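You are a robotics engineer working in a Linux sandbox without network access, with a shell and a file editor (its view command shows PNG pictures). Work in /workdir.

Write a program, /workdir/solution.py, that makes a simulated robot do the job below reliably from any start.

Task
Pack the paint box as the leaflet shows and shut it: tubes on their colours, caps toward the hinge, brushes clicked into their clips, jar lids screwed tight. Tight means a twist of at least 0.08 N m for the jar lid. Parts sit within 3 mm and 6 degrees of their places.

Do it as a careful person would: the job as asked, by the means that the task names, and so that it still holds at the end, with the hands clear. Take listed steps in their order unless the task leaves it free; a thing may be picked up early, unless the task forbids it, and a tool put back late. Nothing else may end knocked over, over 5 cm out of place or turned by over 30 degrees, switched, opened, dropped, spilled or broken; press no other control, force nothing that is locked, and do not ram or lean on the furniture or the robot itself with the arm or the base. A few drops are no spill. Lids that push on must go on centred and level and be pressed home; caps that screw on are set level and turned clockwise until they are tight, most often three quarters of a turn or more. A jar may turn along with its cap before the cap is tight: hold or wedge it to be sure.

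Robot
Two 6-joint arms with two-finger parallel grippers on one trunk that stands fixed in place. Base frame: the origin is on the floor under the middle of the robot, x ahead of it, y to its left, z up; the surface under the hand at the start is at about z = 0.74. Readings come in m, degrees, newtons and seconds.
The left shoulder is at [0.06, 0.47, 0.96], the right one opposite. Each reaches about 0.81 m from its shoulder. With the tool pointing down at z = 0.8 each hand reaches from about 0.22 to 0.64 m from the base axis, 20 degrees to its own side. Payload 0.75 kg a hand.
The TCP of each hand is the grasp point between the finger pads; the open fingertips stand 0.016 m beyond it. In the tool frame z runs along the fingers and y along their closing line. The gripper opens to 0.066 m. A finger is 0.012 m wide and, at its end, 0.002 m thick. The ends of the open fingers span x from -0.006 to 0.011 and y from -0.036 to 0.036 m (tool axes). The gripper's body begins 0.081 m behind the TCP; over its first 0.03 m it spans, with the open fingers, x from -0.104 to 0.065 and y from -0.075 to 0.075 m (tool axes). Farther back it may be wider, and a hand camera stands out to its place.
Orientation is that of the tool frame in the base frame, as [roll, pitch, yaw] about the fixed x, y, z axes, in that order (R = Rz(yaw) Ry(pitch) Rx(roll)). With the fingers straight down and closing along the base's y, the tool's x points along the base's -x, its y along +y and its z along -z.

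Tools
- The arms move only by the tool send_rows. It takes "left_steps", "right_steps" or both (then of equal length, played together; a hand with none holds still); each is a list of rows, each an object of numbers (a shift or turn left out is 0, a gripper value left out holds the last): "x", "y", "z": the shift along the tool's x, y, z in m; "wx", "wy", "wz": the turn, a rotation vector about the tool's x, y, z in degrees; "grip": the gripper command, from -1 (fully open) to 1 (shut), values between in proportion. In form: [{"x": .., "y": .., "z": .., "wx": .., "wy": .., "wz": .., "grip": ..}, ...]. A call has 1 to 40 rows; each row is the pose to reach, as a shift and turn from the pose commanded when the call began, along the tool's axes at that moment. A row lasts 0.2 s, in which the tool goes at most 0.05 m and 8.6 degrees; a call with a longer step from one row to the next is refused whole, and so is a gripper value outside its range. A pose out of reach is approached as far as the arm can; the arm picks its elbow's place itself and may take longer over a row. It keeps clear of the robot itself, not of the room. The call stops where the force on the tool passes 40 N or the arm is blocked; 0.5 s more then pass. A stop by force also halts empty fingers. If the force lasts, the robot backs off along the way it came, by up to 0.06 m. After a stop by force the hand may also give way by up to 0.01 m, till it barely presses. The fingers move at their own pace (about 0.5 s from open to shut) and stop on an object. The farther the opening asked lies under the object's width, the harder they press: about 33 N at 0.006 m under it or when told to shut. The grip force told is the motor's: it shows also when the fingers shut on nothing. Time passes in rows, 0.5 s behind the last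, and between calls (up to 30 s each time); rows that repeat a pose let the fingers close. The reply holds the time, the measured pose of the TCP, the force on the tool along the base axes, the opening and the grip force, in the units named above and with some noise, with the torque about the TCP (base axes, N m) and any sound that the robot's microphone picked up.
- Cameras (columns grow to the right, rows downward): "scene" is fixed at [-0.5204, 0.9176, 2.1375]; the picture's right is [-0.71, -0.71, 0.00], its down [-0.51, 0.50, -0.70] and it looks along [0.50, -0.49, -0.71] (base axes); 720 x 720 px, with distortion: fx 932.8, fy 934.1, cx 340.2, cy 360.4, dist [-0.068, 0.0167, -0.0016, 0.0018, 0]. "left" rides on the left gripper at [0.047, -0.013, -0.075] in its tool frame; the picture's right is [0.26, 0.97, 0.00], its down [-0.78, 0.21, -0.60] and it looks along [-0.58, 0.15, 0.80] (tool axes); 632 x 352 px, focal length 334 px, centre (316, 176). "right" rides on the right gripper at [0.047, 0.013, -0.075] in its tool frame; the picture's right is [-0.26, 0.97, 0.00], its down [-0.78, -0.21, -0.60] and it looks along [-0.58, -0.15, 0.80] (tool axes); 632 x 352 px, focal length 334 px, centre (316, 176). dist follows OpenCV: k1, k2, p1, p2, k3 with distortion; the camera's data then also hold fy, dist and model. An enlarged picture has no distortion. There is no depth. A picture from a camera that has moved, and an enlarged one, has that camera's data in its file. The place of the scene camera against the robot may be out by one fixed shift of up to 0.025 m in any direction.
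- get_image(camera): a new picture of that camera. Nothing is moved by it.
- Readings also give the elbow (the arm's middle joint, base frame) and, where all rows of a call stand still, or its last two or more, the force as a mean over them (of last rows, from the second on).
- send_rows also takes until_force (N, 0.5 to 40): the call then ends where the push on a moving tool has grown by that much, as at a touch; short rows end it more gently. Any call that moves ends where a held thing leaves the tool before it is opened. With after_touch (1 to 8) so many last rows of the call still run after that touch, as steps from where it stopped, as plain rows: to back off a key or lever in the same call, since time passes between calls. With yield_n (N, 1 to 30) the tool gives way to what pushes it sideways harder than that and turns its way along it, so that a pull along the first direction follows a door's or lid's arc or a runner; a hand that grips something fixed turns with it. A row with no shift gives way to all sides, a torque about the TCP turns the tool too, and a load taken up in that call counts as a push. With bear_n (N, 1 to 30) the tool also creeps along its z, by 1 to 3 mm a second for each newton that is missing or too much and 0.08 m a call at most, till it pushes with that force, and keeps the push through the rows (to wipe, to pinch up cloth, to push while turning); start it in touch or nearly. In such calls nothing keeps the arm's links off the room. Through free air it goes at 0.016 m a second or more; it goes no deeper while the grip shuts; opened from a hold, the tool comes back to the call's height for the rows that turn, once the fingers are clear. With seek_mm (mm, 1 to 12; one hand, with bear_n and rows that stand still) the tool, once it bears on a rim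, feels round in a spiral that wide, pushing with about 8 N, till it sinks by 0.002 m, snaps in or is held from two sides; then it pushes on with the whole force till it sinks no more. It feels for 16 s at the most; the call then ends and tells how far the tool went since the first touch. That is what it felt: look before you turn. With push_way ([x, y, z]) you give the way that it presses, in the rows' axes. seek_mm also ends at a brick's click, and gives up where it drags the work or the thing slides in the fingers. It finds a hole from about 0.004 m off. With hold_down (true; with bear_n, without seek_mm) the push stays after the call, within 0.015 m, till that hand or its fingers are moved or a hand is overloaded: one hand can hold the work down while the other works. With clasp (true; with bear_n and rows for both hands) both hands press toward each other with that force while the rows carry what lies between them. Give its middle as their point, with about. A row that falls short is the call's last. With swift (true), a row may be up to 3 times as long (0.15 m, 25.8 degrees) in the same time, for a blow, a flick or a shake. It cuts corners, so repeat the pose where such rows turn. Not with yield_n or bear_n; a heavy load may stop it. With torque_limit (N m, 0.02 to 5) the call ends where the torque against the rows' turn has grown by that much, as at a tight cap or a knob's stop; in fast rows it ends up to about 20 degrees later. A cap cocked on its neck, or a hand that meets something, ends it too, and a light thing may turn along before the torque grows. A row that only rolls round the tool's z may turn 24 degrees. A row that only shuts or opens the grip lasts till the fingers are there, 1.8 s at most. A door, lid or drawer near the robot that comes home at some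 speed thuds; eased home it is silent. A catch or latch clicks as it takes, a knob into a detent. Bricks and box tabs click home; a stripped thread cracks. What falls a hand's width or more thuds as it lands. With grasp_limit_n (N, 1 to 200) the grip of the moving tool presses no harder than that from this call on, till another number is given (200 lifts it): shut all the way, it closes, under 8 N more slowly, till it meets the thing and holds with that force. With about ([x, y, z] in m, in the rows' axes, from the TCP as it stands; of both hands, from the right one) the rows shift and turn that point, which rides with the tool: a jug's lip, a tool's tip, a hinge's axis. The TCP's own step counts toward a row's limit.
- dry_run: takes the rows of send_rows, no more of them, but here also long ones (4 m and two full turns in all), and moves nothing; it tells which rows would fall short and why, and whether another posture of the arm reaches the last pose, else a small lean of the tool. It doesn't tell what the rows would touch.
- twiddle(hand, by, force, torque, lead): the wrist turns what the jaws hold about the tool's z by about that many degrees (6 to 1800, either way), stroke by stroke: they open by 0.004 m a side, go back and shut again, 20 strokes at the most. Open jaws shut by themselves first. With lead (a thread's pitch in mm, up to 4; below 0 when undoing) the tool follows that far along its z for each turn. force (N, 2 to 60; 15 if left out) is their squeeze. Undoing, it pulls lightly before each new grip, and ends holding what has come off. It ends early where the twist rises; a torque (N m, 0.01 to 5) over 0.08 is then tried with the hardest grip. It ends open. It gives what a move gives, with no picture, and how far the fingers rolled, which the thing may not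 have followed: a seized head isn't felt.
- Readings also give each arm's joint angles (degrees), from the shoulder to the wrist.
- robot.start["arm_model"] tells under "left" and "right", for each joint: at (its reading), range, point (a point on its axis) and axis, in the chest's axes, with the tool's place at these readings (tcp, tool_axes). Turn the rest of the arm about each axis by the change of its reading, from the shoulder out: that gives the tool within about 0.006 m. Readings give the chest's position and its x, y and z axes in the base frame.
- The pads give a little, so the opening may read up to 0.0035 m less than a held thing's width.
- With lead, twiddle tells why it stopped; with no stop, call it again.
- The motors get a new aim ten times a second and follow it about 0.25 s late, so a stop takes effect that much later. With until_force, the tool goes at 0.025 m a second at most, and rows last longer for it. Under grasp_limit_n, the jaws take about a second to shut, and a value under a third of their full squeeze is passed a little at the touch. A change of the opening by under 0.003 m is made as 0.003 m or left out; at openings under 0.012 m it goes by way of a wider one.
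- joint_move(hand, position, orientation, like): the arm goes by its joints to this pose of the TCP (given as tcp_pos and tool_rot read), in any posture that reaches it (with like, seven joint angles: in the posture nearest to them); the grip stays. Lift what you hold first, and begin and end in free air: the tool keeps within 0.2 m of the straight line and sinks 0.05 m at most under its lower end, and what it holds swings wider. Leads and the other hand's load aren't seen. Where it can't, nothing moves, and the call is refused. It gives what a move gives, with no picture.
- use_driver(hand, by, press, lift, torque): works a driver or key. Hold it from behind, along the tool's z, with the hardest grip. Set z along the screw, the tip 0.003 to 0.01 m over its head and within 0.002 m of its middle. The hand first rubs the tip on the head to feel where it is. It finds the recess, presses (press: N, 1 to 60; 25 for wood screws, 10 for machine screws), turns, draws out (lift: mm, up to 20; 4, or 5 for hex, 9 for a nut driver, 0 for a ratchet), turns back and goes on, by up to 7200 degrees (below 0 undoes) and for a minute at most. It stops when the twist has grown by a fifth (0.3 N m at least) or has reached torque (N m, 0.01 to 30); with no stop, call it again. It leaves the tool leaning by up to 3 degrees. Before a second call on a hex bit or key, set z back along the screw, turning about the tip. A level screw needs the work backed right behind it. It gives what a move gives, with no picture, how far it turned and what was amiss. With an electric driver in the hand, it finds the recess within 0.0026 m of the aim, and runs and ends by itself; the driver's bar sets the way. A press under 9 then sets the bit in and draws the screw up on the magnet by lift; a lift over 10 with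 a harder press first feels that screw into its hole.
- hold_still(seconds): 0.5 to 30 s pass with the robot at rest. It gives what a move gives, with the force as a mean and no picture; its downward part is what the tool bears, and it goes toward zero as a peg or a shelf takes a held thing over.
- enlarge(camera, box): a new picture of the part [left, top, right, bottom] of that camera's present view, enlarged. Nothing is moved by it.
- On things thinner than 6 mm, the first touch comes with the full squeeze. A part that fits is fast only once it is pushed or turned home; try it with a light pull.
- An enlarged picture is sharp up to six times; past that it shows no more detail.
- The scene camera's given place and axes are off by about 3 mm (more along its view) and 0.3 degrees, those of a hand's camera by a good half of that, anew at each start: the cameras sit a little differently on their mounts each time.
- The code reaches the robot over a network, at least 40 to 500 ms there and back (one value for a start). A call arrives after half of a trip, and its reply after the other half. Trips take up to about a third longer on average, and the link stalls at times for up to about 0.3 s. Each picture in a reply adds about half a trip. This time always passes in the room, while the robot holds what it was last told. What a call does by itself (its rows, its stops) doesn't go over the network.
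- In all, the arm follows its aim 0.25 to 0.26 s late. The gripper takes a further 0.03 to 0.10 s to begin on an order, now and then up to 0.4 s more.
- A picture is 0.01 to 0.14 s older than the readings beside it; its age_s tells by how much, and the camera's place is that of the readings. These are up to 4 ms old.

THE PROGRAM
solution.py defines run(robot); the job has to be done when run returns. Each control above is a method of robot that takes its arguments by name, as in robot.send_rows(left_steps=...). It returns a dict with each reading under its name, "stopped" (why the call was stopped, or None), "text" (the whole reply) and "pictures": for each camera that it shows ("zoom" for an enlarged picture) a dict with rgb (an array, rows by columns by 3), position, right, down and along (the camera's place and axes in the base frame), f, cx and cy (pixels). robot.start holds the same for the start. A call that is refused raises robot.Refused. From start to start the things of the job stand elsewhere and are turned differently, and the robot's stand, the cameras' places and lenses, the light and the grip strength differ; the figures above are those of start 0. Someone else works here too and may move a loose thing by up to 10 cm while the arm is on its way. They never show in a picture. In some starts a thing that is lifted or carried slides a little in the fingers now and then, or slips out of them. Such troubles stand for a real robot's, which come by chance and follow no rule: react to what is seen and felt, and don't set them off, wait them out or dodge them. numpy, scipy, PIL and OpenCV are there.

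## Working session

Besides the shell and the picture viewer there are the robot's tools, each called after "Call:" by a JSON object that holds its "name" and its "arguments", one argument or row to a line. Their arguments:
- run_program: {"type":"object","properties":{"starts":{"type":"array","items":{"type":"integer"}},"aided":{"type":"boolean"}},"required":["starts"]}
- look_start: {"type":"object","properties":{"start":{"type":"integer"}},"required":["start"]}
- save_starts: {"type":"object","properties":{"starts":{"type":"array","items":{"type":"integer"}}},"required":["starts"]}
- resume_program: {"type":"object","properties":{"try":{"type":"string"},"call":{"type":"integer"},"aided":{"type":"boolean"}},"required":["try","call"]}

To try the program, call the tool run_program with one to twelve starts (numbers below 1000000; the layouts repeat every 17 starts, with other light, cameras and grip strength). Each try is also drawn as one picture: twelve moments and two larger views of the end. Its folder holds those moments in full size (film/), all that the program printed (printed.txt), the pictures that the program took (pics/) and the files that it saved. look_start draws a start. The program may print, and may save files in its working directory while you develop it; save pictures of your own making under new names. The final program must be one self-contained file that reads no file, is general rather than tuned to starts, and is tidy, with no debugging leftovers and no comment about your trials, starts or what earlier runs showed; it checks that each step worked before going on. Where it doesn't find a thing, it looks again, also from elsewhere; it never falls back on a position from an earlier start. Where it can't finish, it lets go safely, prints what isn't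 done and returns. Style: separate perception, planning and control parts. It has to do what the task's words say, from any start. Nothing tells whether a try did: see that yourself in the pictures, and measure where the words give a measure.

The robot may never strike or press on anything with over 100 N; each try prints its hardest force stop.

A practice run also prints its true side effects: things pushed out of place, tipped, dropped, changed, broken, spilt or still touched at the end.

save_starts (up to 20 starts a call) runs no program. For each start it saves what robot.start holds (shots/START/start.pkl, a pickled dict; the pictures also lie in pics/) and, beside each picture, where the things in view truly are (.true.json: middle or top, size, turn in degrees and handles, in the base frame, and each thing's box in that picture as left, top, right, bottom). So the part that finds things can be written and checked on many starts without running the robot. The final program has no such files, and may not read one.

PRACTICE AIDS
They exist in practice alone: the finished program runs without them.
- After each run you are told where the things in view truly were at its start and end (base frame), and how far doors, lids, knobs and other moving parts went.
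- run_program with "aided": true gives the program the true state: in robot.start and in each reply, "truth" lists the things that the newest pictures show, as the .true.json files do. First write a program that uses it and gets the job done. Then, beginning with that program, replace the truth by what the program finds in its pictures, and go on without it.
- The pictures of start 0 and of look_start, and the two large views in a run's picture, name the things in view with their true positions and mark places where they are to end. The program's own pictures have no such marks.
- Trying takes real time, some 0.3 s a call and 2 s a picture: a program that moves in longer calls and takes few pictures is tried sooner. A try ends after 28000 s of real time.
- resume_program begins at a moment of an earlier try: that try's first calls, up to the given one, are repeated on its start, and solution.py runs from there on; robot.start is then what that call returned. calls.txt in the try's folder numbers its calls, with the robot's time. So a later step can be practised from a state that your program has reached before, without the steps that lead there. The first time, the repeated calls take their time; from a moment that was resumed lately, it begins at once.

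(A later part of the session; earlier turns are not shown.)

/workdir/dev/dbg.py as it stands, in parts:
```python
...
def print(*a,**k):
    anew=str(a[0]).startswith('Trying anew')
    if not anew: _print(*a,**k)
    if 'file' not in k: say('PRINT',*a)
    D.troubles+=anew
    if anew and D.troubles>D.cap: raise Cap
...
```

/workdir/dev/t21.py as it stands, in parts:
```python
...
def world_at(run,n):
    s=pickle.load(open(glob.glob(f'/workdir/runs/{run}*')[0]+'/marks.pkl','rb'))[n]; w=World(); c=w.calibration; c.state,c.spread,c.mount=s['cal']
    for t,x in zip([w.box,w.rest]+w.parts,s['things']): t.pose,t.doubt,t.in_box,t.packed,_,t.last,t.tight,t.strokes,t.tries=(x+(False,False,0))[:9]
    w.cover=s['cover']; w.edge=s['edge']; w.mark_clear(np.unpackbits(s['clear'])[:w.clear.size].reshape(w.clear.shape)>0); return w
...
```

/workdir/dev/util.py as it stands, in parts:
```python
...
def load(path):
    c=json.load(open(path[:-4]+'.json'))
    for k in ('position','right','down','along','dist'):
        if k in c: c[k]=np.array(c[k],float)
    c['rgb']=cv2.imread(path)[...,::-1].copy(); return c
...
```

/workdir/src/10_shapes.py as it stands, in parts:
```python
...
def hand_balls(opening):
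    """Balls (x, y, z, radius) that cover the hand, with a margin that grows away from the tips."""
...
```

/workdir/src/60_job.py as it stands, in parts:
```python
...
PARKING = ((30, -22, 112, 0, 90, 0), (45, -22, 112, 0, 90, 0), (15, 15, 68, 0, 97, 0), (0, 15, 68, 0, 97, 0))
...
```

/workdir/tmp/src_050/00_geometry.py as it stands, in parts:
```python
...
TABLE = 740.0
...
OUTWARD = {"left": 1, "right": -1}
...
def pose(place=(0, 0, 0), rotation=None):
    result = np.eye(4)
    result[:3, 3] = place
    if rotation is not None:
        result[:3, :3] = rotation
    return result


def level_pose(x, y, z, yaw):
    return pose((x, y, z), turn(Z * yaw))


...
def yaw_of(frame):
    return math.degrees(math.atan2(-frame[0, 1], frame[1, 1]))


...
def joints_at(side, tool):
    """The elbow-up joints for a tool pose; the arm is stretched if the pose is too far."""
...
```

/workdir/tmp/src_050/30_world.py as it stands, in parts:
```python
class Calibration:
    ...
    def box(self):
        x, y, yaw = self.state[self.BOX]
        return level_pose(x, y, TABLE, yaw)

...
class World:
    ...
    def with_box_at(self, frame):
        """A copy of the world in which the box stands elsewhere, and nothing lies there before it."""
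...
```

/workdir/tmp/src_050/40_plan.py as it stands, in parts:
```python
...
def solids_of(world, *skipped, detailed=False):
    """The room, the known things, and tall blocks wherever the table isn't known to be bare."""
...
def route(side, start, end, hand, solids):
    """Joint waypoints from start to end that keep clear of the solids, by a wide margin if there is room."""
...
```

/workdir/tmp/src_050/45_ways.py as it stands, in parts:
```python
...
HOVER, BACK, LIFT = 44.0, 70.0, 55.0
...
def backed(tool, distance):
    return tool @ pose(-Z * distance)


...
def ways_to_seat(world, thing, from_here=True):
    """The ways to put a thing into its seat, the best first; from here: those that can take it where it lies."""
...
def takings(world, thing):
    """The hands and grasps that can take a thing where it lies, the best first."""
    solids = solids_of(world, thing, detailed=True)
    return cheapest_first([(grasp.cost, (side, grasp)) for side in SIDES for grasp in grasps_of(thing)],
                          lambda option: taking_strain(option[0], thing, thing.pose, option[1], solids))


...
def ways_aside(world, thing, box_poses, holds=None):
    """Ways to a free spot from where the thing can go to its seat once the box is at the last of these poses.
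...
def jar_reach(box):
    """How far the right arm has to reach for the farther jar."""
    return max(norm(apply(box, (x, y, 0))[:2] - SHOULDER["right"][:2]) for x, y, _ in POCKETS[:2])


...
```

```bash
cd /workdir; cat src/45_ways.py | sed -n 1,300p
```

```text
@dataclass
class Manner:
    """How a kind of part is held: where, how deep and how hard, the play of the open fingers on taking it
    and on letting go, how high over its seat it is lined up, and the turns of the hand that will do."""
    point: tuple
    depth: float
    force: float
    play: float
    parting: float
    entry: float
    yaws: tuple
    pitches: tuple
    rolls: tuple = (0,)


def both_ways(*angles):
    return (0,) + tuple(s * angle for angle in angles for s in (1, -1))


MANNERS = {
    "tube": Manner((0, 8, 0), 1.6, 8, 17, 6, 14, (90, 270), both_ways(12, 24, 35, 46), both_ways(8, 16, 22, 29)),
    "brush": Manner((0, 0, 0), 2.5, 200, 17, 8, 11, (0, 180), both_ways(15, 25, 34, 42), both_ways(8, 14, 20)),
    "tin": Manner((0, 0, 9.5), 3.0, 20, 16, 5, 14.5, (0, 90, 180, 270), both_ways(8, 16, 25, 35)),
    "jar": Manner((0, 0, 0), 3.0, 20, 18, 6, 14.5, (0, 90, 180, 270), both_ways(8, 16, 25, 35)),
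    "lid": Manner((0, 0, 0), 1.5, 15, 18, 10, 5, tuple(range(0, 360, 30)), both_ways(12, 24, 35))}
HOVER, BACK, LIFT = 44.0, 70.0, 55.0


@dataclass(eq=False)
class Grasp:
    """The tool's pose in a thing's frame, the width between the pads, the opening to come with, and a cost."""
    tool: np.ndarray
    width: float
    opening: float
    cost: float


@dataclass
class Way:
    """Which hand takes a thing how, and where it goes: to a pose in the box's frame, or to one on the table."""
    thing: Thing
    side: str
    grasp: Grasp
    goal: np.ndarray


def tool_on(point, depth, yaw, pitch=0, roll=0):
    """The tool with its fingertips so deep beyond a point."""
    return pose(point, turn(Z * yaw) @ turn(X * roll) @ turn(Y * pitch) @ DOWN) @ pose(Z * depth - PAD)


def backed(tool, distance):
    return tool @ pose(-Z * distance)


def misses_dividers(tube, grasp):
    """Whether no pad of a grasp on a tube in its slot comes down on a divider or beyond it."""
    pads = grid(FINGER_LINES[2, :, 0], (-grasp.opening / 2, grasp.opening / 2), PAD[2:])
    x, _, z = apply(tube.in_box @ grasp.tool, pads).T
    return ((np.abs(x - tube.seat[0, 3]) < 14.2) | (z > DIVIDER_TOP + 0.8)).all()


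def grasps_of(thing):
    """The ways to hold a thing. Those on a tube that has rolled are set as if it hadn't, those in a slot may be
    shallow, and a cocked lid is pinched along the axis that it has tipped about."""
    manner, grasps, between_dividers = MANNERS[thing.kind], [], in_slot(thing)
    if is_cocked(thing):
        x, y, _ = (inverse(thing.in_box) @ thing.seat)[:3, 3]
        manner = dataclasses.replace(manner, yaws=math.degrees(math.atan2(y, x)) + np.array([0, 180]), pitches=(0,))
    upright, backs = rolled(np.eye(4), -resting_roll(thing)), (0, 2.2, 4.2) if between_dividers else (0,)
    for yaw in manner.yaws:
        across = turn(Z * yaw)[:, 1]
        width = 2 * float(99 - thing.shape.cast(manner.point + 99 * across, -across[None])[0][0])
        for pitch, roll in itertools.product(manner.pitches, manner.rolls):
            cost = (pitch / 20) ** 2 + (roll / 14) ** 2 + 2.0 * (thing.kind == "brush" and yaw == 180)
            depth = max(min(manner.depth, 1.0), manner.depth - abs(roll) / 30 - abs(pitch) / 25)
            plays = (8, 5) if between_dividers else (manner.play - abs(roll) / 4, 6)
            for (play, more), back in itertools.product(zip(plays, (0, 9)), backs):
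                tool = upright @ tool_on(manner.point, depth - back, yaw, pitch, roll)
                grasps.append(Grasp(tool, width, min(WIDE, width + play), cost + more + 2.5 * back))
    return [grasp for grasp in grasps if not between_dividers or misses_dividers(thing, grasp)]


def strain(side, tools, hand, solids, graze=0.8):
    """What speaks against the arm's going through these poses; infinite if it can't."""
    joints = []
    for tool in tools:
        joints.append(joints_at(side, tool))
        if joint_room(joints[-1]) < 0.5 or np.abs(joints[-1] - joints[max(len(joints) - 2, 0)]).max() > 70:
            return math.inf
    room = min(solids.clearance(arm_balls(side, each, hand), 3.0) for each in joints)
    return math.inf if room < -graze else 2.0 * (3 - room) + 0.6 * max(0.0, 10 - min(map(joint_room, joints)))


def taking_strain(side, thing, frame, grasp, solids):
    tool = frame @ grasp.tool
    near_robot = max(0.0, 275 - frame[0, 3]) * (tool[0, 2] + 0.6) / 4
    tools = (backed(tool, BACK), tool, shifted(tool, Z * LIFT))
    graze = 2.0 if thing.in_box is None or thing.kind == "tube" else 0.8
    return near_robot + strain(side, tools, hand_balls(grasp.opening), solids, graze)


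def putting_strain(side, thing, frame, grasp, solids):
    tool = frame @ grasp.tool
    hand = hand_balls(grasp.width + MANNERS[thing.kind].parting / 3)
    return strain(side, (shifted(tool, Z * HOVER), tool, backed(tool, LIFT)), hand, solids)


def drop_height(thing, tool, width):
    """How high over its seat a tube is let go, so that no fingertip is caught between the dividers."""
    if thing.kind != "tube":
        return 0.0
    tips = apply(tool, grid(FINGER_LINES[2, :, 0], (-width / 2 - 2, width / 2 + 2), PAD[2:]))
    return max(0.3, TABLE + DIVIDER_TOP - 1.5 - tips[:, 2].min())


def cheapest_first(options, further_cost):
    """Goes through (cost, option) pairs by total cost; the further cost is worked out only when it is needed."""
    waiting = []
    for index, (cost, option) in enumerate(sorted(options, key=first_of) + [(math.inf, None)]):
        while waiting and waiting[0][0] <= cost:
            yield heapq.heappop(waiting)[2]
        if option is not None and (total := cost + further_cost(option)) < math.inf:
            heapq.heappush(waiting, (total, index, option))


def seats_of(thing):
    """The poses in the box that will do for a thing, each with a cost. A brush is round, so it may be rolled;
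    in the hand it looks a little nearer to its bristles' end than it is, which is allowed for. A tube goes in with
    its label down only if it won't be turned over."""
    if thing.kind == "brush":
        return [(abs(roll) / 1.5, thing.seat @ pose(0.8 * X, turn(X * roll))) for roll in both_ways(10, 20, 30)]
    if thing.kind == "tube" and thing.tries >= MANY_TRIES:
        return [(0, thing.seat), (5, rolled(thing.seat, 180))]
    return [(0, thing.seat @ level_pose(0, 0, 0, yaw)) for yaw in np.arange(0, 360, max(thing.period, 45))]


def ways_to_seat(world, thing, from_here=True):
    """The ways to put a thing into its seat, the best first; from here: those that can take it where it lies."""
    solids = solids_of(world, thing, detailed=True)

    @functools.cache
    def taking(side, grasp):
        return taking_strain(side, thing, thing.pose, grasp, solids) if from_here else 0.0

    def further_cost(way):
        goal = world.box.pose @ way.goal
        drop = drop_height(thing, goal @ way.grasp.tool, way.grasp.width)
        if drop > 5.6 or taking(way.side, way.grasp) == math.inf:
            return math.inf
        putting = putting_strain(way.side, thing, shifted(goal, Z * drop), way.grasp, solids)
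        return taking(way.side, way.grasp) + putting + drop ** 2 / 3

    choices = itertools.product(SIDES, grasps_of(thing), seats_of(thing))
    return cheapest_first([(grasp.cost + cost, Way(thing, side, grasp, seat)) for side, grasp, (cost, seat) in choices],
                          further_cost)


def takings(world, thing):
    """The hands and grasps that can take a thing where it lies, the best first."""
    solids = solids_of(world, thing, detailed=True)
    return cheapest_first([(grasp.cost, (side, grasp)) for side in SIDES for grasp in grasps_of(thing)],
                          lambda option: taking_strain(option[0], thing, thing.pose, option[1], solids))


def free_poses(world, thing, sides, box_poses):
    """Poses on bare table, clear of the box at all these poses, those within easy reach of the hands first."""
    room = ndimage.distance_transform_edt(world.on_table(CELLS) & ~world.clutter) * CELL
    bodies = [(other.shape, other.pose) for other in world.known(thing)] + [(OPEN_BOX, box) for box in box_poses]
    for shape, frame in bodies:
        room = np.minimum(room, footprint_distance(shape, frame, CELLS))
    places = grid(np.arange(290, 680, 20), np.arange(-600, 601, 20), np.arange(0, 360, 30))
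    probes = grid(*(np.linspace(-half, half, 2 + int(half / 12)) for half in thing.shape.half[:2])) @ (1, 1j)
    probes = (places[:, :2] @ (1, 1j))[:, None] + np.exp(1j * np.radians(places[:, 2:])) * probes
    cells = (np.array([probes.real, probes.imag]) - CELLS[0, 0, :, None, None]) / CELL
    room = ndimage.map_coordinates(room, cells, order=1).min(1)
    cost = 0.15 * norm(places[:, :2] - world.box.pose[:2, 3]) + 4 * np.maximum(45 - room, 0)
    cost += sum(np.abs(norm(places[:, :2] - SHOULDER[side][:2]) - 400) ** 2 / 120 for side in sides)
    best = [k for k in np.argsort(cost) if room[k] > 22]
    return [level_pose(x, y, TABLE + thing.height, yaw) for x, y, yaw in places[best[:120] + best[120:1500:7]]]


def ways_aside(world, thing, box_poses, holds=None):
    """Ways to a free spot from where the thing can go to its seat once the box is at the last of these poses.
    A tube that has rolled is turned back toward label-up, as far as two slanting holds allow."""
    later = world.with_box_at(box_poses[-1])
    twin = later.parts[world.parts.index(thing)]
    solids, solids_later = solids_of(world, thing, detailed=True), solids_of(later, twin, detailed=True)
    onward = list(itertools.islice(ways_to_seat(later, twin, from_here=False), 16))
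    now = resting_roll(thing)

    @functools.cache
    def goals(side, roll):
        sides = (side, onward[0].side if onward else side)
        return [resting(spot, roll) for spot in free_poses(world, thing, sides, box_poses)]

    @functools.cache
    def leads_on(side, roll, index):
        return not onward or any(taking_strain(way.side, thing, goals(side, roll)[index], way.grasp, solids_later) < 6
                                 for way in onward)

    for roll in [each for each in RESTING_ROLLS if abs(each) < abs(now) and abs(wrap(each - now)) <= 60] + [now]:
        fitting = ((side, grasp) for side, grasp in holds or takings(world, thing)
                   if abs(rolled(np.eye(4), roll) @ grasp.tool)[2, 1] < 0.55)
        for side, grasp in itertools.islice(fitting, 16):
            for index, goal in enumerate(goals(side, roll)):
                if putting_strain(side, thing, goal, grasp, solids) < 7.5 and leads_on(side, roll, index):
                    yield Way(thing, side, grasp, goal)
                    break


def can_take(world, part, box):
    """Whether a hand could take a loose part if the box had that pose."""
    later = world.with_box_at(box)
    twin = later.parts[world.parts.index(part)]
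    return twin.pose is not None and any(takings(later, twin))


def parts_near(world, box):
    return [part for part in world.known(world.rest) if part.in_box is None and distance_from_box(part, [box]) < 200]


def cut_off(world, box):
    """The loose parts that can well be taken now but not with the box at that pose."""
    return [part for part in parts_near(world, box) if not is_behind_cover(world.box.pose, part.pose[:3, 3])
            and not can_take(world, part, box) and any(takings(world, part))]


def covered_part(world):
    """A loose part that no hand can take because of the box, if there is one."""
    return next((part for part in parts_near(world, world.box.pose)
                 if not any(takings(world, part)) and can_take(world, part, shifted(world.box.pose, X * 2000))), None)


# The box is worked on where both hands reach all over it, with its hinge away from the robot.
HANDY_Y, HANDY_YAW = (-20.0, 0.0, 20.0, 40.0, 60.0, 80.0, 100.0, 120.0), -90.0
SWEPT = Shape([block((-148, 148), (-132, 138), (0, 1), "wood")])


def handy_x(world):
    return max(355.0, world.edge + 100) + np.array([0.0, 15.0])


def jar_reach(box):
    """How far the right arm has to reach for the farther jar."""
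    return max(norm(apply(box, (x, y, 0))[:2] - SHOULDER["right"][:2]) for x, y, _ in POCKETS[:2])


def footing(world, box):
    """How far the box's nearest foot stands from the table's edge, on which it would catch."""
    return apply(box, grid((-113, 113), (-76, 76), (0,)))[:, 0].min() - world.edge


def is_handy(world):
    (near, far), box = handy_x(world), world.box.pose
    return (near - 14 < box[0, 3] < far + 12 and HANDY_Y[0] - 10 < box[1, 3] < HANDY_Y[-1] + 10
            and abs(wrap(yaw_of(box) - HANDY_YAW)) < 6 and jar_reach(box) < 580)


def box_path(corners):
    """Poses of the box, a small step apart, through (x, y, yaw) corners."""
    path = [corners[0]]
    for start, end in itertools.pairwise(np.array(corners)):
        count = math.ceil(max(norm((end - start)[:2]) / 35, abs(end[2] - start[2]) / 18))
        path += list(np.linspace(start, end, count + 1)[1:])
    return [level_pose(x, y, TABLE, yaw) for x, y, yaw in path]


def box_corners(world):
    """The corners of paths that bring the box to hand: straight, or with a turn on the spot on the way."""
    start = (*world.box.pose[:2, 3], yaw_of(world.box.pose))
    short = wrap(HANDY_YAW - start[2])
    pivots = [start[:2]] + list(itertools.product(handy_x(world)[0] + np.arange(35, 180, 35), range(-60, 190, 40)))
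    for x, y, angle in itertools.product(handy_x(world), HANDY_Y, {short, short - math.copysign(360, short)}):
        end = (x, y, start[2] + angle)
        if jar_reach(level_pose(*end[:2], TABLE, HANDY_YAW)) <= 565 and abs(angle) < 230:
            yield from [[start, end]] * (abs(angle) < 100)
            yield from ([start, (*pivot, start[2]), (*pivot, end[2]), end] for pivot in pivots)


def uncovering_corners(world, part):
    """The corners of straight paths at whose end the box is clear of a part."""
    start = np.r_[world.box.pose[:2, 3], yaw_of(world.box.pose)]
    for end in start + grid((0, 40, 80), range(-210, 301, 30), both_ways(25, 50, 80)):
        box = level_pose(*end[:2], TABLE, end[2])
        if any(end != start) and not is_behind_cover(box, part.pose[:3, 3]) and distance_from_box(part, [box]) > 25:
            yield [start, end]


def is_behind_cover(box, points, half_width=200):
    x, y, _ = apply(inverse(box), points).T
    return (np.abs(x) < half_width) & (0 < y) & (y < 320)


def distance_from_box(part, box_poses):
    corners = apply(part.pose, part.shape.corners)[:, :2]
    return min(footprint_distance(SWEPT, frame, corners).min() for frame in box_poses)
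```

```bash
cd /workdir; cat dev/t25.py | head -60; cat dev/t21.py | head -50; grep -n "=====" runs/050_start76/log.txt | sed -n 1,60p | cut -c1-150
```

```text
# ideal play-through of the planning from a mark: box moves, set-asides, ways to seats, routes
src=open('/workdir/dev/t21.py').read().split("if __name__")[0]; exec(src)
def routed(w,side,tool,opening):
    try: route(side,np.array(PARKING[0],float)*(OUTWARD[side],1,1,1,1,1),joints_at(side,tool),hand_balls(opening),solids_of(w)); return ''
    except Trouble: return ' NO-ROUTE'
def aside(w,part,path):
    way=next(ways_aside(w,part,path),None)
    if way is None: print('   NO WAY ASIDE',part); return False
    print('   aside',part,way.side,part.pose[:2,3].round(),'->',way.goal[:2,3],routed(w,way.side,backed(part.pose@way.grasp.tool,BACK),way.grasp.opening)); w.put(part,way.goal,3); return True
def play(w,seats=True):
    covered,back=None,[]
    for _ in range(24):
        if is_handy(w):
            t=time.time(); covered,back=covered_part(w),[w.box.pose]; print('   covered',covered,'%.1fs'%(time.time()-t))
            if covered is None: break
        elif covered is not None and aside(w,covered,[w.box.pose]+back): covered,back=None,[]
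        t=time.time(); way,path,in_way=plan_drag(w,covered,collections.Counter())
        if not any(aside(w,p,path+back) for p in in_way):
            print('   drag',way.side,apply(way.grasp.tool,PAD).round(),'tilt %.0f'%angle_between(way.grasp.tool[:3,2],-Z),len(way.goal),'of',len(path)-1,way.goal[-1][:2,3].round(),round(yaw_of(way.goal[-1])),'footing %.0f'%min(footing(w,p) for p in way.goal),'%.0fs'%(time.time()-t),routed(w,way.side,backed(w.box.pose@way.grasp.tool,BACK),way.grasp.opening))
            w.put_box(way.goal[-1]); w.mark_clear(footprint_distance(OPEN_BOX,w.box.pose,CELLS)<20)
    for part in w.parts*seats:
        if part.pose is None: print('   missing',part); continue
        for k in range(3):
            way=next(ways_to_seat(w,part),None)
            if way is not None:
                r=routed(w,way.side,backed(part.pose@way.grasp.tool,BACK),way.grasp.opening)
                if r: print('   ',part,r)
                w.put(part,w.box.pose@way.goal,3)
                if part.kind=='brush':
                    side,tool=plan_touch(w,part.seat[:3,3]+Z*BRUSH_RADIUS[part.colour],(90,270),{**{s:np.array(PARKING[0],float)*(OUTWARD[s],1,1,1,1,1) for s in SIDES},way.side:joints_at(way.side,backed(part.pose@way.grasp.tool,BACK))},part); print('   ',part,way.side,'press',side,'%.0f'%angle_between(tool[:3,2],-Z),routed(w,side,backed(w.box.pose@tool,40),0))
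                break
            if not aside(w,part,[w.box.pose]): break
if __name__=='__main__':
    for a in sys.argv[1:]:
        run,n=(a.split(':')+[None])[:2]; ms=sorted(pickle.load(open(glob.glob(f'/workdir/runs/{run}*')[0]+'/marks.pkl','rb')))
        w=world_at(run,int(n) if n else ms[1]); print(a,w.box.pose[:2,3].round(),round(yaw_of(w.box.pose)),'edge',w.edge)
        try: play(w)
        except Trouble as e: print('   TROUBLE',e)
# plan view of a run's world at a mark
exec(open('/workdir/dev/replay.py').read())
def world_at(run,n):
    s=pickle.load(open(glob.glob(f'/workdir/runs/{run}*')[0]+'/marks.pkl','rb'))[n]; w=World(); c=w.calibration; c.state,c.spread,c.mount=s['cal']
    for t,x in zip([w.box,w.rest]+w.parts,s['things']): t.pose,t.doubt,t.in_box,t.packed,_,t.last,t.tight,t.strokes,t.tries=(x+(False,False,0))[:9]
    w.cover=s['cover']; w.edge=s['edge']; w.mark_clear(np.unpackbits(s['clear'])[:w.clear.size].reshape(w.clear.shape)>0); return w
def plan_view(w,paths=()):
    im=np.full((800,1440,3),255,'u1'); px=lambda p:np.c_[720-p[...,1].ravel(),900-p[...,0].ravel()].round().astype('i4')
    for p in px(CELLS[w.clutter]): cv2.circle(im,tuple(p),2,(190,190,190),-1)
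    for shape,T in w.bodies(): cv2.polylines(im,[cv2.convexHull(px(apply(T,shape.corners)))],True,(0,0,0),1)
    for T in paths: cv2.polylines(im,[cv2.convexHull(px(apply(T,SWEPT.corners)))],True,(0,0,255),1)
    cv2.line(im,(0,int(900-w.edge)),(1440,int(900-w.edge)),(255,0,0)); return im
if __name__=='__main__':
    w=world_at(sys.argv[1],int(sys.argv[2])); t=time.time(); P=box_paths(w,box_corners(w)); print(len(P),time.time()-t,[(round(p.cost,1),len(p.poses),p.usable,list(map(str,p.in_way))) for p in P[:3]])
    cv2.imwrite('/workdir/tmp/a.png',cv2.resize(plan_view(w,P[0].poses[:P[0].usable] if P else ()),None,fx=.75,fy=.75,interpolation=cv2.INTER_AREA))
25:[33] ===== ready t=111 real=135
28:[37] ===== pack white tube 0 t=140 real=239
40:[47] ===== pack white tube 1 t=163 real=279
190:[217] ===== pack white tube 2 t=479 real=796
213:[240] ===== pack yellow tube 0 t=514 real=849
235:[265] ===== pack orange tube 0 t=561 real=918
258:[290] ===== pack red tube 0 t=602 real=981
280:[314] ===== pack purple tube 0 t=642 real=1039
303:[338] ===== pack blue tube 0 t=680 real=1098
326:[362] ===== pack green tube 0 t=723 real=1160
353:[391] ===== pack green tube 1 t=774 real=1235
358:[393] ===== pack red brush 0 t=778 real=1240
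393:[437] ===== pack blue brush 0 t=862 real=1354
433:[488] ===== pack black brush 0 t=956 real=1479
438:[493] ===== pack black brush 1 t=977 real=1514
443:[496] ===== pack black brush 2 t=986 real=1530
448:[499] ===== pack black brush 3 t=995 real=1548
453:[502] ===== pack black brush 0 t=1004 real=1565
458:[505] ===== pack black brush 1 t=1012 real=1581
463:[508] ===== pack black brush 2 t=1022 real=1597
```

```bash
cd /workdir; python3 dev/t21.py 050_start76 488; sed -n 425,440p runs/050_start76/log.txt | cut -c1-200; ls runs/050_start76 runs/050_start76/film
```

```text
370 0.5434534549713135 [(np.float64(5.1), 2, np.int64(2), []), (np.float64(5.1), 4, np.int64(4), []), (np.float64(5.1), 4, np.int64(4), [])]
[478]      settled [-0.   0.6 -0.4] 0.2
[478]   poised left [-27.   53.1  30. ] tilt 8 [-40.  57.  47.  -7.  68. 135.]
[483]    ! send_rows ['heard: snap']
[484]   pressed [-24.6  55.   30.5]
[488]      boxfit left 0.91 450 [-0.5  0.2 -0.7 -0.2  0.   0. ] err [ 1.2  7.6 -0.7  1.1]
[488]      ok blue brush sup 0.94 n 124 col 0.79 sh 0.83 [510.9  76.8 765.5] err [ 0.9  9.8 -0.5  1. ]
[488]   click_in True
[488]   packed blue brush True (array([-1.4,  0.6, -0. , -0.1]), 0) true [0.2 0.2 0.5 0. ] tilt 31
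[488] ===== pack black brush 0 t=956 real=1479
[488]   aside black brush
[490] PRINT Trying anew: there is no way to move the black brush.
[490]   recover Traceback (most recent call last):   File "solution.py", line 2749, in attempt     if step(*arguments, count):        ~~~~^^^^^^^^^^^^^^^^^^^   File "solution.py", line 3077, in g     
[493]      boxfit None 0.92 646 [ 0.5 -0.   1.4 -0.5 -0.1 -1.2] err [ 1.1  6.7  1.4 -0.1]
[493] ===== pack black brush 1 t=977 real=1514
[493]   aside black brush
[493] PRINT Trying anew: there is no way to move the black brush.
runs/050_start76:
calls.txt
film
film.png
log.txt
marks.pkl
pics
printed.txt
snaps.pkl
solution.py

runs/050_start76/film:
00_0s.png
01_32s.png
02_80s.png
03_124s.png
04_169s.png
05_229s.png
06_329s.png
07_415s.png
08_524s.png
09_651s.png
10_900s.png
11_1022s.png
```

View /workdir/tmp/a.png

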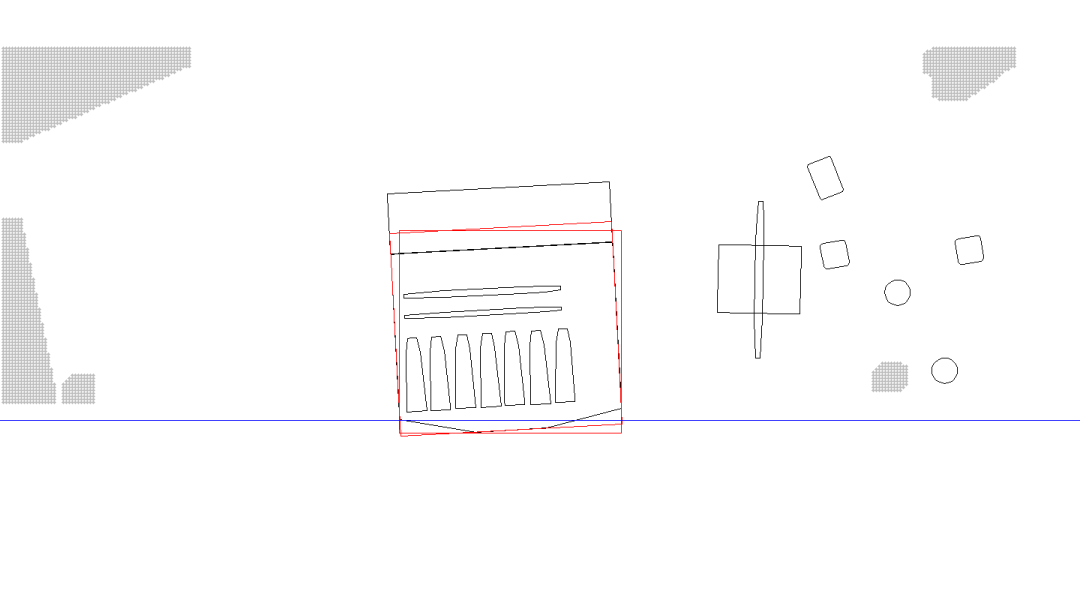

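```bash
cd /workdir; cat > dev/t45.py <<'EOF'
src=open('/workdir/dev/t21.py').read().split("if __name__")[0]; exec(src)
w=world_at('050_start76',488)
b=w.parts[9]; print(b,b.pose.round(2),b.doubt,b.tries,'rest',w.rest.pose.round(1),'box',w.box.pose[:3,3],yaw_of(w.box.pose),w.edge)
ways=list(itertools.islice(ways_to_seat(w,b),30)); print('ways',len(ways))
t=list(itertools.islice(takings(w,b),300)); print('takings',len(t),collections.Counter(s for s,g in t))
on=list(itertools.islice(ways_to_seat(w,b,from_here=False),300)); print('onward',len(on),collections.Counter(x.side for x in on))
for x in on[:10]: print(x.side,x.grasp.cost,(w.box.pose@x.goal@x.grasp.tool)[:3,2].round(2),joints_at(x.side,w.box.pose@x.goal@x.grasp.tool).round())
a=list(itertools.islice(ways_aside(w,b,[w.box.pose]),10)); print('aside',len(a))
for way in ways[:16]:
    tool=b.pose@way.grasp.tool
    try:
        route(way.side,np.array(PARKING[0],float)*(OUTWARD[way.side],1,1,1,1,1),joints_at(way.side,backed(tool,BACK)),hand_balls(way.grasp.opening),solids_of(w)); r='ok'
    except Trouble as e: r=e
    print(way.side,way.grasp.cost,joints_at(way.side,tool).round(),joints_at(way.side,w.box.pose@way.goal@way.grasp.tool).round(),r)
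EOF
python3 dev/t45.py; sed -n 486,493p runs/050_start76/calls.txt | cut -c1-200
```

```text
black brush [[   1.      0.02    0.    527.75]
 [  -0.02    1.     -0.   -291.9 ]
 [  -0.      0.      1.    757.48]
 [   0.      0.      0.      1.  ]] 12.0 0 rest [[   1.    0.    0.  528.]
 [  -0.    1.    0. -292.]
 [   0.    0.    1.  740.]
 [   0.    0.    0.    1.]] box [458.83  45.59 740.  ] -86.90770781077521 340.0
ways 0
takings 118 Counter({'right': 118})
onward 238 Counter({'left': 238})
left 0.8890306122448979 [ 0.15 -0.25 -0.96] [-38.  56.  55.  -8.  54.  54.]
left 1.5625 [ 0.25 -0.25 -0.94] [-39.  52.  63.  -3.  45.  51.]
left 2.0408163265306123 [ 0.34  0.02 -0.94] [-45.  58.  51.  17.  58.  35.]
left 2.5625 [ 0.24 -0.41 -0.88] [-36.  49.  71. -20.  35.  68.]
left 2.6033163265306123 [ 0.34 -0.24 -0.91] [-41.  50.  69.   4.  36.  46.]
left 2.889030612244898 [ 0.15 -0.25 -0.96] [ -37.   55.   57.   -8.   53. -125.]
left 1.0 [ 0.24  0.01 -0.97] [-43.  62.  42.  11.  67.  40.]
left 3.5625 [ 0.25 -0.25 -0.94] [ -39.   52.   64.   -3.   44. -128.]
left 1.8890306122448979 [ 0.15 -0.42 -0.9 ] [-35.  52.  65. -22.  43.  67.]
left 4.040816326530612 [ 0.34  0.02 -0.94] [ -44.   57.   54.   18.   57. -145.]
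aside 0
486 954.6 s send_rows
487 956.4 s send_rows
488 956.6 s get_image
489 967.8 s send_rows
490 968.1 s get_image
491 975.6 s joint_move
492 976.6 s joint_move
493 976.9 s enlarge
```

```bash
cd /workdir; cat > dev/t46.py <<'EOF'
src=open('/workdir/dev/t21.py').read().split("if __name__")[0]; exec(src)
E=[]
for d in sorted(glob.glob('runs/0[3-5]*')):
    try:
        m=pickle.load(open(d+'/marks.pkl','rb')); k=sorted(m)[-1]; E.append((int(d.split('start')[1]),m[k]['edge']))
    except Exception as e: pass
E=dict(E); print(sorted((v,k) for k,v in E.items()))
w=world_at('050_start76',488)
for b in w.brushes:
    print(b,b.seat[:3,3],collections.Counter(x.side for x in itertools.islice(ways_to_seat(w,b,from_here=False),1000)))
b=w.brushes[2]
for x in (440,455,470):
  for y in (-60,-40,-20,0,20,45,80):
    l=w.with_box_at(level_pose(x,y,TABLE,-90)); t=l.brushes[2]
    print(x,y,round(jar_reach(l.box.pose)),dict(collections.Counter(x.side for x in itertools.islice(ways_to_seat(l,t,from_here=False),1000))),dict(collections.Counter(x.side for x in itertools.islice(ways_to_seat(l,t),1000))))
EOF
python3 dev/t46.py; sed -n 300,420p src/45_ways.py; grep -n "aside\|take \|way " runs/050_start76/log.txt | sed -n 1,40p | cut -c1-160
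```

```text
[(np.float64(196.0), 4), (np.float64(196.0), 11), (np.float64(196.0), 12), (np.float64(196.0), 13), (np.float64(196.0), 15), (np.float64(196.0), 16), (np.float64(196.0), 29), (np.float64(196.0), 32), (np.float64(196.0), 33), (np.float64(196.0), 38), (np.float64(196.0), 45), (np.float64(196.0), 50), (np.float64(196.0), 55), (np.float64(196.0), 63), (np.float64(196.0), 64), (np.float64(196.0), 66), (np.float64(196.0), 80), (np.float64(196.0), 83), (np.float64(196.0), 84), (np.float64(224.0), 14), (np.float64(224.0), 31), (np.float64(224.0), 52), (np.float64(224.0), 56), (np.float64(228.0), 3), (np.float64(228.0), 5), (np.float64(228.0), 6), (np.float64(228.0), 10), (np.float64(228.0), 44), (np.float64(228.0), 48), (np.float64(228.0), 65), (np.float64(228.0), 71), (np.float64(228.0), 73), (np.float64(228.0), 74), (np.float64(228.0), 82), (np.float64(232.0), 1), (np.float64(232.0), 22), (np.float64(232.0), 23), (np.float64(232.0), 39), (np.float64(232.0), 40), (np.float64(232.0), 78), (np.float64(236.0), 0), (np.float64(236.0), 17), (np.float64(236.0), 18), (np.float64(236.0), 20), (np.float64(236.0), 37), (np.float64(236.0), 51), (np.float64(236.0), 68), (np.float64(236.0), 69), (np.float64(240.0), 35), (np.float64(268.0), 58), (np.float64(276.0), 9), (np.float64(276.0), 53), (np.float64(276.0), 60), (np.float64(276.0), 77), (np.float64(280.0), 2), (np.float64(280.0), 7), (np.float64(280.0), 19), (np.float64(280.0), 26), (np.float64(328.0), 25), (np.float64(332.0), 42), (np.float64(332.0), 59), (np.float64(340.0), 8), (np.float64(340.0), 76)]
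red brush [-27.   26.1  24.5] Counter({'left': 618, 'right': 164})
blue brush [-27.   53.1  25.5] Counter({'left': 454, 'right': 82})
black brush [-27.   80.1  26.5] Counter({'left': 238})
440 -60 469 {'right': 208, 'left': 128} {'right': 64}
440 -40 482 {'right': 198, 'left': 158} {'right': 62}
440 -20 495 {'left': 194, 'right': 166} {'right': 48}
440 0 508 {'left': 214, 'right': 142} {'right': 30}
440 20 523 {'left': 226, 'right': 100} {'right': 14}
440 45 541 {'left': 256, 'right': 44} {'right': 2}
440 80 567 {'left': 300} {}
455 -60 481 {'right': 206, 'left': 106} {'right': 60}
455 -40 493 {'right': 180, 'left': 144} {'right': 52}
455 -20 506 {'left': 168, 'right': 146} {'right': 34}
455 0 519 {'left': 202, 'right': 108} {'right': 16}
455 20 533 {'left': 218, 'right': 68} {'right': 8}
455 45 551 {'left': 244, 'right': 12} {'right': 2}
455 80 577 {'left': 282} {}
470 -60 493 {'right': 184, 'left': 68} {'right': 54}
470 -40 505 {'right': 152, 'left': 112} {'right': 36}
470 -20 517 {'left': 148, 'right': 116} {'right': 22}
470 0 530 {'left': 180, 'right': 80} {'right': 12}
470 20 544 {'left': 204, 'right': 34} {'right': 2}
470 45 561 {'left': 218} {}
470 80 587 {'left': 270} {}


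@dataclass
class BoxPath:
    """Poses of the box, how many of them it can go through now, and the parts to be moved out of their way first."""
    cost: float
    poses: list
    usable: int
    in_way: list


def box_paths(world, corners):
    """Those of the box's paths through these corners that touch nothing but loose parts, the best first.
    A part behind the open lid is hard to take, so it is better left till the box has been turned."""
    def spots(thing, *counts):
        return apply(thing.pose, thing.shape.half * grid(*(np.linspace(-1, 1, n) for n in counts), (0,)))[:, :2]

    lying = [thing for thing in world.known() if thing.in_box is None]
    loose = [thing for thing in lying if thing.kind not in ("rest", "brush")]
    fixed = np.concatenate([spots(thing, 7, 7) for thing in lying if thing not in loose] + [np.full((1, 2), 1e4)])
    tall = np.r_[CELLS[world.clutter & ~ndimage.binary_erosion(world.clutter)][::3],
                 grid((165,), np.arange(-400, 400, 20))]
    probes = np.array([spots(part, 2, 3) for part in loose]).reshape(-1, 6, 2)
    middles = np.array([part.pose[:3, 3] for part in loose]).reshape(-1, 3)
    hidden = is_behind_cover(world.box.pose, middles)
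    known, paths = {}, []

    def room(frame):
        key = frame.round(3).tobytes()
        if key not in known:
            least = min(footprint_distance(SWEPT, frame, fixed).min(), footprint_distance(OPEN_BOX, frame, tall).min())
            known[key] = np.r_[min(least, footing(world, frame)), footprint_distance(SWEPT, frame, probes).min(1)]
        return known[key]

    for poses in map(box_path, corners):
        rooms = np.array([room(frame) for frame in poses])
        if (rooms[:, 0] < np.minimum(20, rooms[0, 0] - 3 + 4 * np.arange(len(poses)))).any():
            continue
        touched = rooms[:, 1:] < np.minimum(rooms[0, 1:] - 2, 18)
        turned = np.array([abs(wrap(yaw_of(frame) - HANDY_YAW)) < 40 for frame in poses])
        later = hidden & ~touched[~turned].any(0) & ~turned[0]
        usable = np.r_[touched[:, later].any(1), True].argmax()
        in_way = touched[:usable].any(0)
        cost = len(poses) + 3 * touched.any(0).sum() + 25 * (in_way & hidden).sum()
        cost += ((2 + 7 * hidden) * (is_behind_cover(poses[-1], middles, 178) & ~touched.any(0))).sum()
        cost += ((poses[-1][1, 3] - 35) / 22) ** 2 + np.maximum(45 - rooms[1:, 0], 0).mean() / 2
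        paths.append(BoxPath(cost, poses, usable, list(itertools.compress(loose, in_way))))
    return sorted(paths, key=lambda path: path.cost)


@functools.cache
def box_grasps():
    """Holds on the box: across the two dividers of a slot, or on a wall."""
    spots = [((x, y, 14), 3.5, 90, 36, abs(x - 7) / 50 + abs(y + 16) / 50) for x in SLOT_X[1:6] for y in (-16, -65)]
    spots += [((-144, y, 29), 5, 90, 8, 5) for y in (0, -70, 60)]
    spots += [((144, y, 29), 4, 90, 8, 5) for y in (-20, -75, 50)]
    spots += [((x, -106.5, 29), 3, 0, 8, 5) for x in (-90, 0, 90)]
    return [Grasp(tool_on(point, depth, yaw + flip, pitch), width, width + 15, cost + (pitch / 20) ** 2)
            for point, depth, yaw, width, cost in spots for flip in (0, 180) for pitch in both_ways(15, 30, 42)]


def plan_drag(world, covered, setbacks):
    """How to move the box next, to hand or off a part that it covers: a way whose goal is as much of a path as
    its hold is good for, the whole path, and the parts that lie on it. Holds that have failed are put last."""
    solids, verdicts = {}, {}

    def holds_on(side, grasp, before, frame):
        """The hand leads the box in a turn, as the pads give way."""
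        place = frame.round(2).tobytes()
        key = (side, id(grasp), before.round(2).tobytes(), place)
        if place not in solids:
            solids[place] = solids_of(world.with_box_at(frame), detailed=True)
        if key not in verdicts:
            lead = np.clip(2 * wrap(yaw_of(frame) - yaw_of(before)), -28, 28)
            tool, tips = frame @ grasp.tool, apply(frame @ grasp.tool, PAD)
            tools = (before @ grasp.tool, tool, level_pose(*tips, lead) @ pose(-tips) @ tool)
            verdicts[key] = keeps_up(side, tools, solids[place])
        return verdicts[key]

    now, holds, caught = solids_of(world, detailed=True), [], footing(world, world.box.pose) < 0
    for side, grasp in itertools.product(SIDES, box_grasps()):
        tool = world.box.pose @ grasp.tool
        cost = grasp.cost + strain(side, (backed(tool, BACK), tool), hand_balls(grasp.opening), now) / 3
        if cost < math.inf and keeps_up(side, (tool, tool), now) and apply(tool, PAD)[0] > 275:
            holds.append((cost + caught * tool[0, 3] / 10 + 4 * setbacks[side, grasp], side, grasp))
    if covered is None:
        paths = box_paths(world, box_corners(world))
    else:
        paths = box_paths(world, uncovering_corners(world, covered))[:60]
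        paths = list(itertools.islice((path for path in paths if can_take(world, covered, path.poses[-1])), 16))
    least, best = math.inf, None
    for path, (more, side, grasp) in itertools.product(paths[:8] + paths[8:200:8], sorted(holds, key=first_of)):
        count, cost = 1, path.cost + more
        while cost < least and count < path.usable and holds_on(side, grasp, *path.poses[count - 1:count + 1]):
            count += 1
        cost += 5 * (count < len(path.poses)) + 0.6 * (len(path.poses) - count)
        if count >= min(3, len(path.poses)) and cost < least:
            least, best = cost, (Way(world.box, side, grasp, path.poses[1:count]), path)
    if best is None:
        raise Trouble("there is no way to move the box")
    way, path = best
    return way, path.poses, path.in_way or cut_off(world, path.poses[-1])


def keeps_up(side, tools, solids):
    """Whether the arm can go on through these poses with room to spare above the fingers."""
    joints = np.array([joints_at(side, tool) for tool in tools])
    if min(map(joint_room, joints[1:])) < 3 or np.abs(np.diff(joints, axis=0)).max() > 60 or tools[-1][0, 3] < 275:
        return False
    upper = hand_balls(WIDE)[hand_balls(WIDE)[:, 2] < -45]
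    return all(solids.clearance(arm_balls(side, each, upper), 15.0) >= 15 for each in joints[1:])


# A pocket has less play than the arm's scatter, so a tin or jar goes in by one corner, which is then led along the
# walls. Each step has how far that corner stays off its place, its height over the rim, and a share of the tilt.
TIPPING = ((1.8, 3, 1), (1.8, -2.4, 1), (-1.8, -4.2, 1), (-1.5, -8.5, 0.8), (-0.8, -10, 0.3))


def plan_tipping(world, side, thing, held, tool):
    """The tool's poses that bring a held thing into the pocket where this pose seats it, by the best corner.
    One toward the shoulder is the worst: that joint would have to turn back against its friction."""
29:[37]   aside yellow tube
30:[37]   take yellow tube left [615.7 179.4 749.3] tilt 24 [-30.  53.  67.   9.  38. -21.]
38:[44]   recover "solution.py", line 2619, in set_aside     self.take(way)     ~~~~~~~~~^^^^^   File "solution.py", line 3077, in g     r=f(s,*a,**k)   File "s
45:[54]   aside yellow tube
46:[54]   take yellow tube left [691.1 173.6 749.3] tilt 35 [-28.  62.  52.  17.  33. 153.]
56:[70]   aside red tube
57:[70]   take red tube left [465.2 188.2 749.3] tilt 0 [-34.  44.  80.  -0.  56. -56.]
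176:[195]   aside white tube
177:[195]   take white tube left [728.2 232.1 749.3] tilt 44 [-15.  67.  47. -36.  30. -85.]
192:[219]   take white tube left [550.7 459.7 749.3] tilt 16 [ -4.  54.  63.   7.  78. 114.]
214:[240]   take yellow tube left [471.2 379.1 749.3] tilt 0 [ -13.   33.  102.    0.   44. -133.]
237:[267]   take orange tube left [543.1 267.5 749.3] tilt 0 [-23.  47.  75.   0.  58. 146.]
259:[290]   take red tube left [489.8 520.7 749.3] tilt 0 [  5.  34. 100.   0.  45.  95.]
281:[314]   take purple tube left [414.8 304.1 749.3] tilt 0 [-25.  29. 112.  -0.  40.  45.]
304:[338]   take blue tube left [623.4 410.1 749.3] tilt 8 [-9. 55. 59.  9. 64. 11.]
327:[363]   take green tube left [405.4 521.1 749.3] tilt 14 [  2.  22. 127.  29.  26.  59.]
359:[393]   take red brush right [ 527.2 -325.8  755.5] tilt 28 [10. 60. 52. 17. 91.  4.]
394:[437]   take blue brush right [ 529.  -258.3  756.5] tilt 20 [17. 55. 61. 18. 76. 10.]
434:[488]   aside black brush
435:[490] PRINT Trying anew: there is no way to move the black brush.
436:[490]   recover Traceback (most recent call last):   File "solution.py", line 2749, in attempt     if step(*arguments, count):        ~~~~^^^^^^^^^^^^^^^^^^
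439:[493]   aside black brush
440:[493] PRINT Trying anew: there is no way to move the black brush.
441:[493]   recover Traceback (most recent call last):   File "solution.py", line 2749, in attempt     if step(*arguments, count):        ~~~~^^^^^^^^^^^^^^^^^^
444:[496]   aside black brush
445:[496] PRINT Trying anew: there is no way to move the black brush.
446:[496]   recover Traceback (most recent call last):   File "solution.py", line 2749, in attempt     if step(*arguments, count):        ~~~~^^^^^^^^^^^^^^^^^^
449:[499]   aside black brush
450:[499] PRINT Trying anew: there is no way to move the black brush.
451:[499]   recover Traceback (most recent call last):   File "solution.py", line 2749, in attempt     if step(*arguments, count):        ~~~~^^^^^^^^^^^^^^^^^^
454:[502]   aside black brush
455:[502] PRINT Trying anew: there is no way to move the black brush.
456:[502]   recover Traceback (most recent call last):   File "solution.py", line 2749, in attempt     if step(*arguments, count):        ~~~~^^^^^^^^^^^^^^^^^^
459:[505]   aside black brush
460:[505] PRINT Trying anew: there is no way to move the black brush.
461:[505]   recover Traceback (most recent call last):   File "solution.py", line 2749, in attempt     if step(*arguments, count):        ~~~~^^^^^^^^^^^^^^^^^^
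464:[508]   aside black brush
465:[508] PRINT Trying anew: there is no way to move the black brush.
```

```bash
cd /workdir; grep -n "=====\|PRINT" runs/050_start77/log.txt | sed -n 1,24p | cut -c1-150; cat dev/seg.sh
```

```text
24:[29] ===== ready t=93 real=120
31:[43] ===== pack white tube 0 t=152 real=260
148:[168] ===== pack white tube 1 t=328 real=595
170:[189] ===== pack white tube 2 t=370 real=653
183:[202] PRINT Trying anew: stopped in row 5 (left hand): the held thing left the tool; the commanded pose is now the measured one.
187:[207] ===== pack white tube 3 t=402 real=695
199:[221] PRINT Trying anew: the hand has missed the white tube.
202:[222] PRINT recover failed OutOfReach('a pose was out of reach') pening, **({} if force is None else {"grasp_limit_n": force}))            ~~~~~~~
206:[227] ===== pack yellow tube 0 t=444 real=754
228:[253] ===== pack orange tube 0 t=479 real=811
250:[275] ===== pack red tube 0 t=520 real=874
272:[300] ===== pack purple tube 0 t=559 real=933
295:[325] ===== pack blue tube 0 t=599 real=994
317:[352] ===== pack green tube 0 t=642 real=1064
339:[376] ===== pack white tube 0 t=682 real=1129
357:[395] ===== pack red brush 0 t=713 real=1176
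391:[440] ===== pack blue brush 0 t=792 real=1290
422:[475] ===== pack blue brush 1 t=849 real=1375
429:[480] PRINT Trying anew: the blue brush lies otherwise than planned.
433:[485] ===== pack blue brush 2 t=872 real=1403
458:[513] ===== pack blue brush 3 t=916 real=1466
489:[546] ===== pack black brush 0 t=956 real=1531
491:[548] PRINT astray [-0.1  0.8 -1.6  0.2  1.   0.3]
497:[558] PRINT astray [-0.2  1.3 -2.  -0.4  1.   0.6]
#!/bin/bash
# seg.sh RUNDIRPREFIX from to [width]
awk -F'[][]' -v a=$2 -v b=$3 '$2+0>=a && $2+0<=b' /workdir/runs/$1*/log.txt | sed 's/  */ /g' | cut -c1-${4:-170}
```

```bash
cd /workdir; grep -n "=====\|PRINT" runs/050_start78/log.txt | tail -28 | cut -c1-150
```

```text
302:[326] ===== pack purple tube 3 t=687 real=1097
324:[349] ===== pack blue tube 0 t=723 real=1153
347:[374] ===== pack green tube 0 t=773 real=1235
370:[401] ===== pack red brush 0 t=822 real=1315
400:[436] ===== pack blue brush 0 t=895 real=1410
422:[461] ===== pack blue brush 1 t=940 real=1476
453:[495] ===== pack black brush 0 t=998 real=1560
482:[534] ===== pack black brush 1 t=1078 real=1671
513:[565] ===== pack tin 0 t=1123 real=1742
537:[592] ===== pack jar 0 t=1170 real=1807
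561:[618] ===== pack jar 0 t=1213 real=1866
629:[700] PRINT Trying anew: the jar has turned in the fingers.
635:[712] ===== pack jar 1 t=1348 real=2090
659:[737] ===== pack lid 0 t=1383 real=2145
680:[760] ===== screw 0 t=1420 real=2201
727:[812] ===== pack lid 0 t=1534 real=2424
748:[833] ===== screw 0 t=1565 real=2453
796:[887] ===== inspect t=1682 real=2579
821:[898] ===== pack white tube 0 t=1727 real=2613
832:[912] PRINT Trying anew: stopped in row 5 (left hand): the held thing left the tool; the commanded pose is now the measured one.
836:[917] ===== pack white tube 1 t=1771 real=2654
841:[921] ===== inspect t=1782 real=2665
866:[931] ===== pack white tube 0 t=1820 real=2695
877:[943] PRINT Trying anew: stopped in row 5 (left hand): the held thing left the tool; the commanded pose is now the measured one.
881:[948] ===== pack white tube 1 t=1860 real=2728
886:[952] ===== inspect t=1873 real=2741
911:[965] PRINT Not done: the white tube is not in its place; the box is not shut.
912:[965] PRINT calls 965 pics 266 real 2775 cpu 208 sim 1923.4
```

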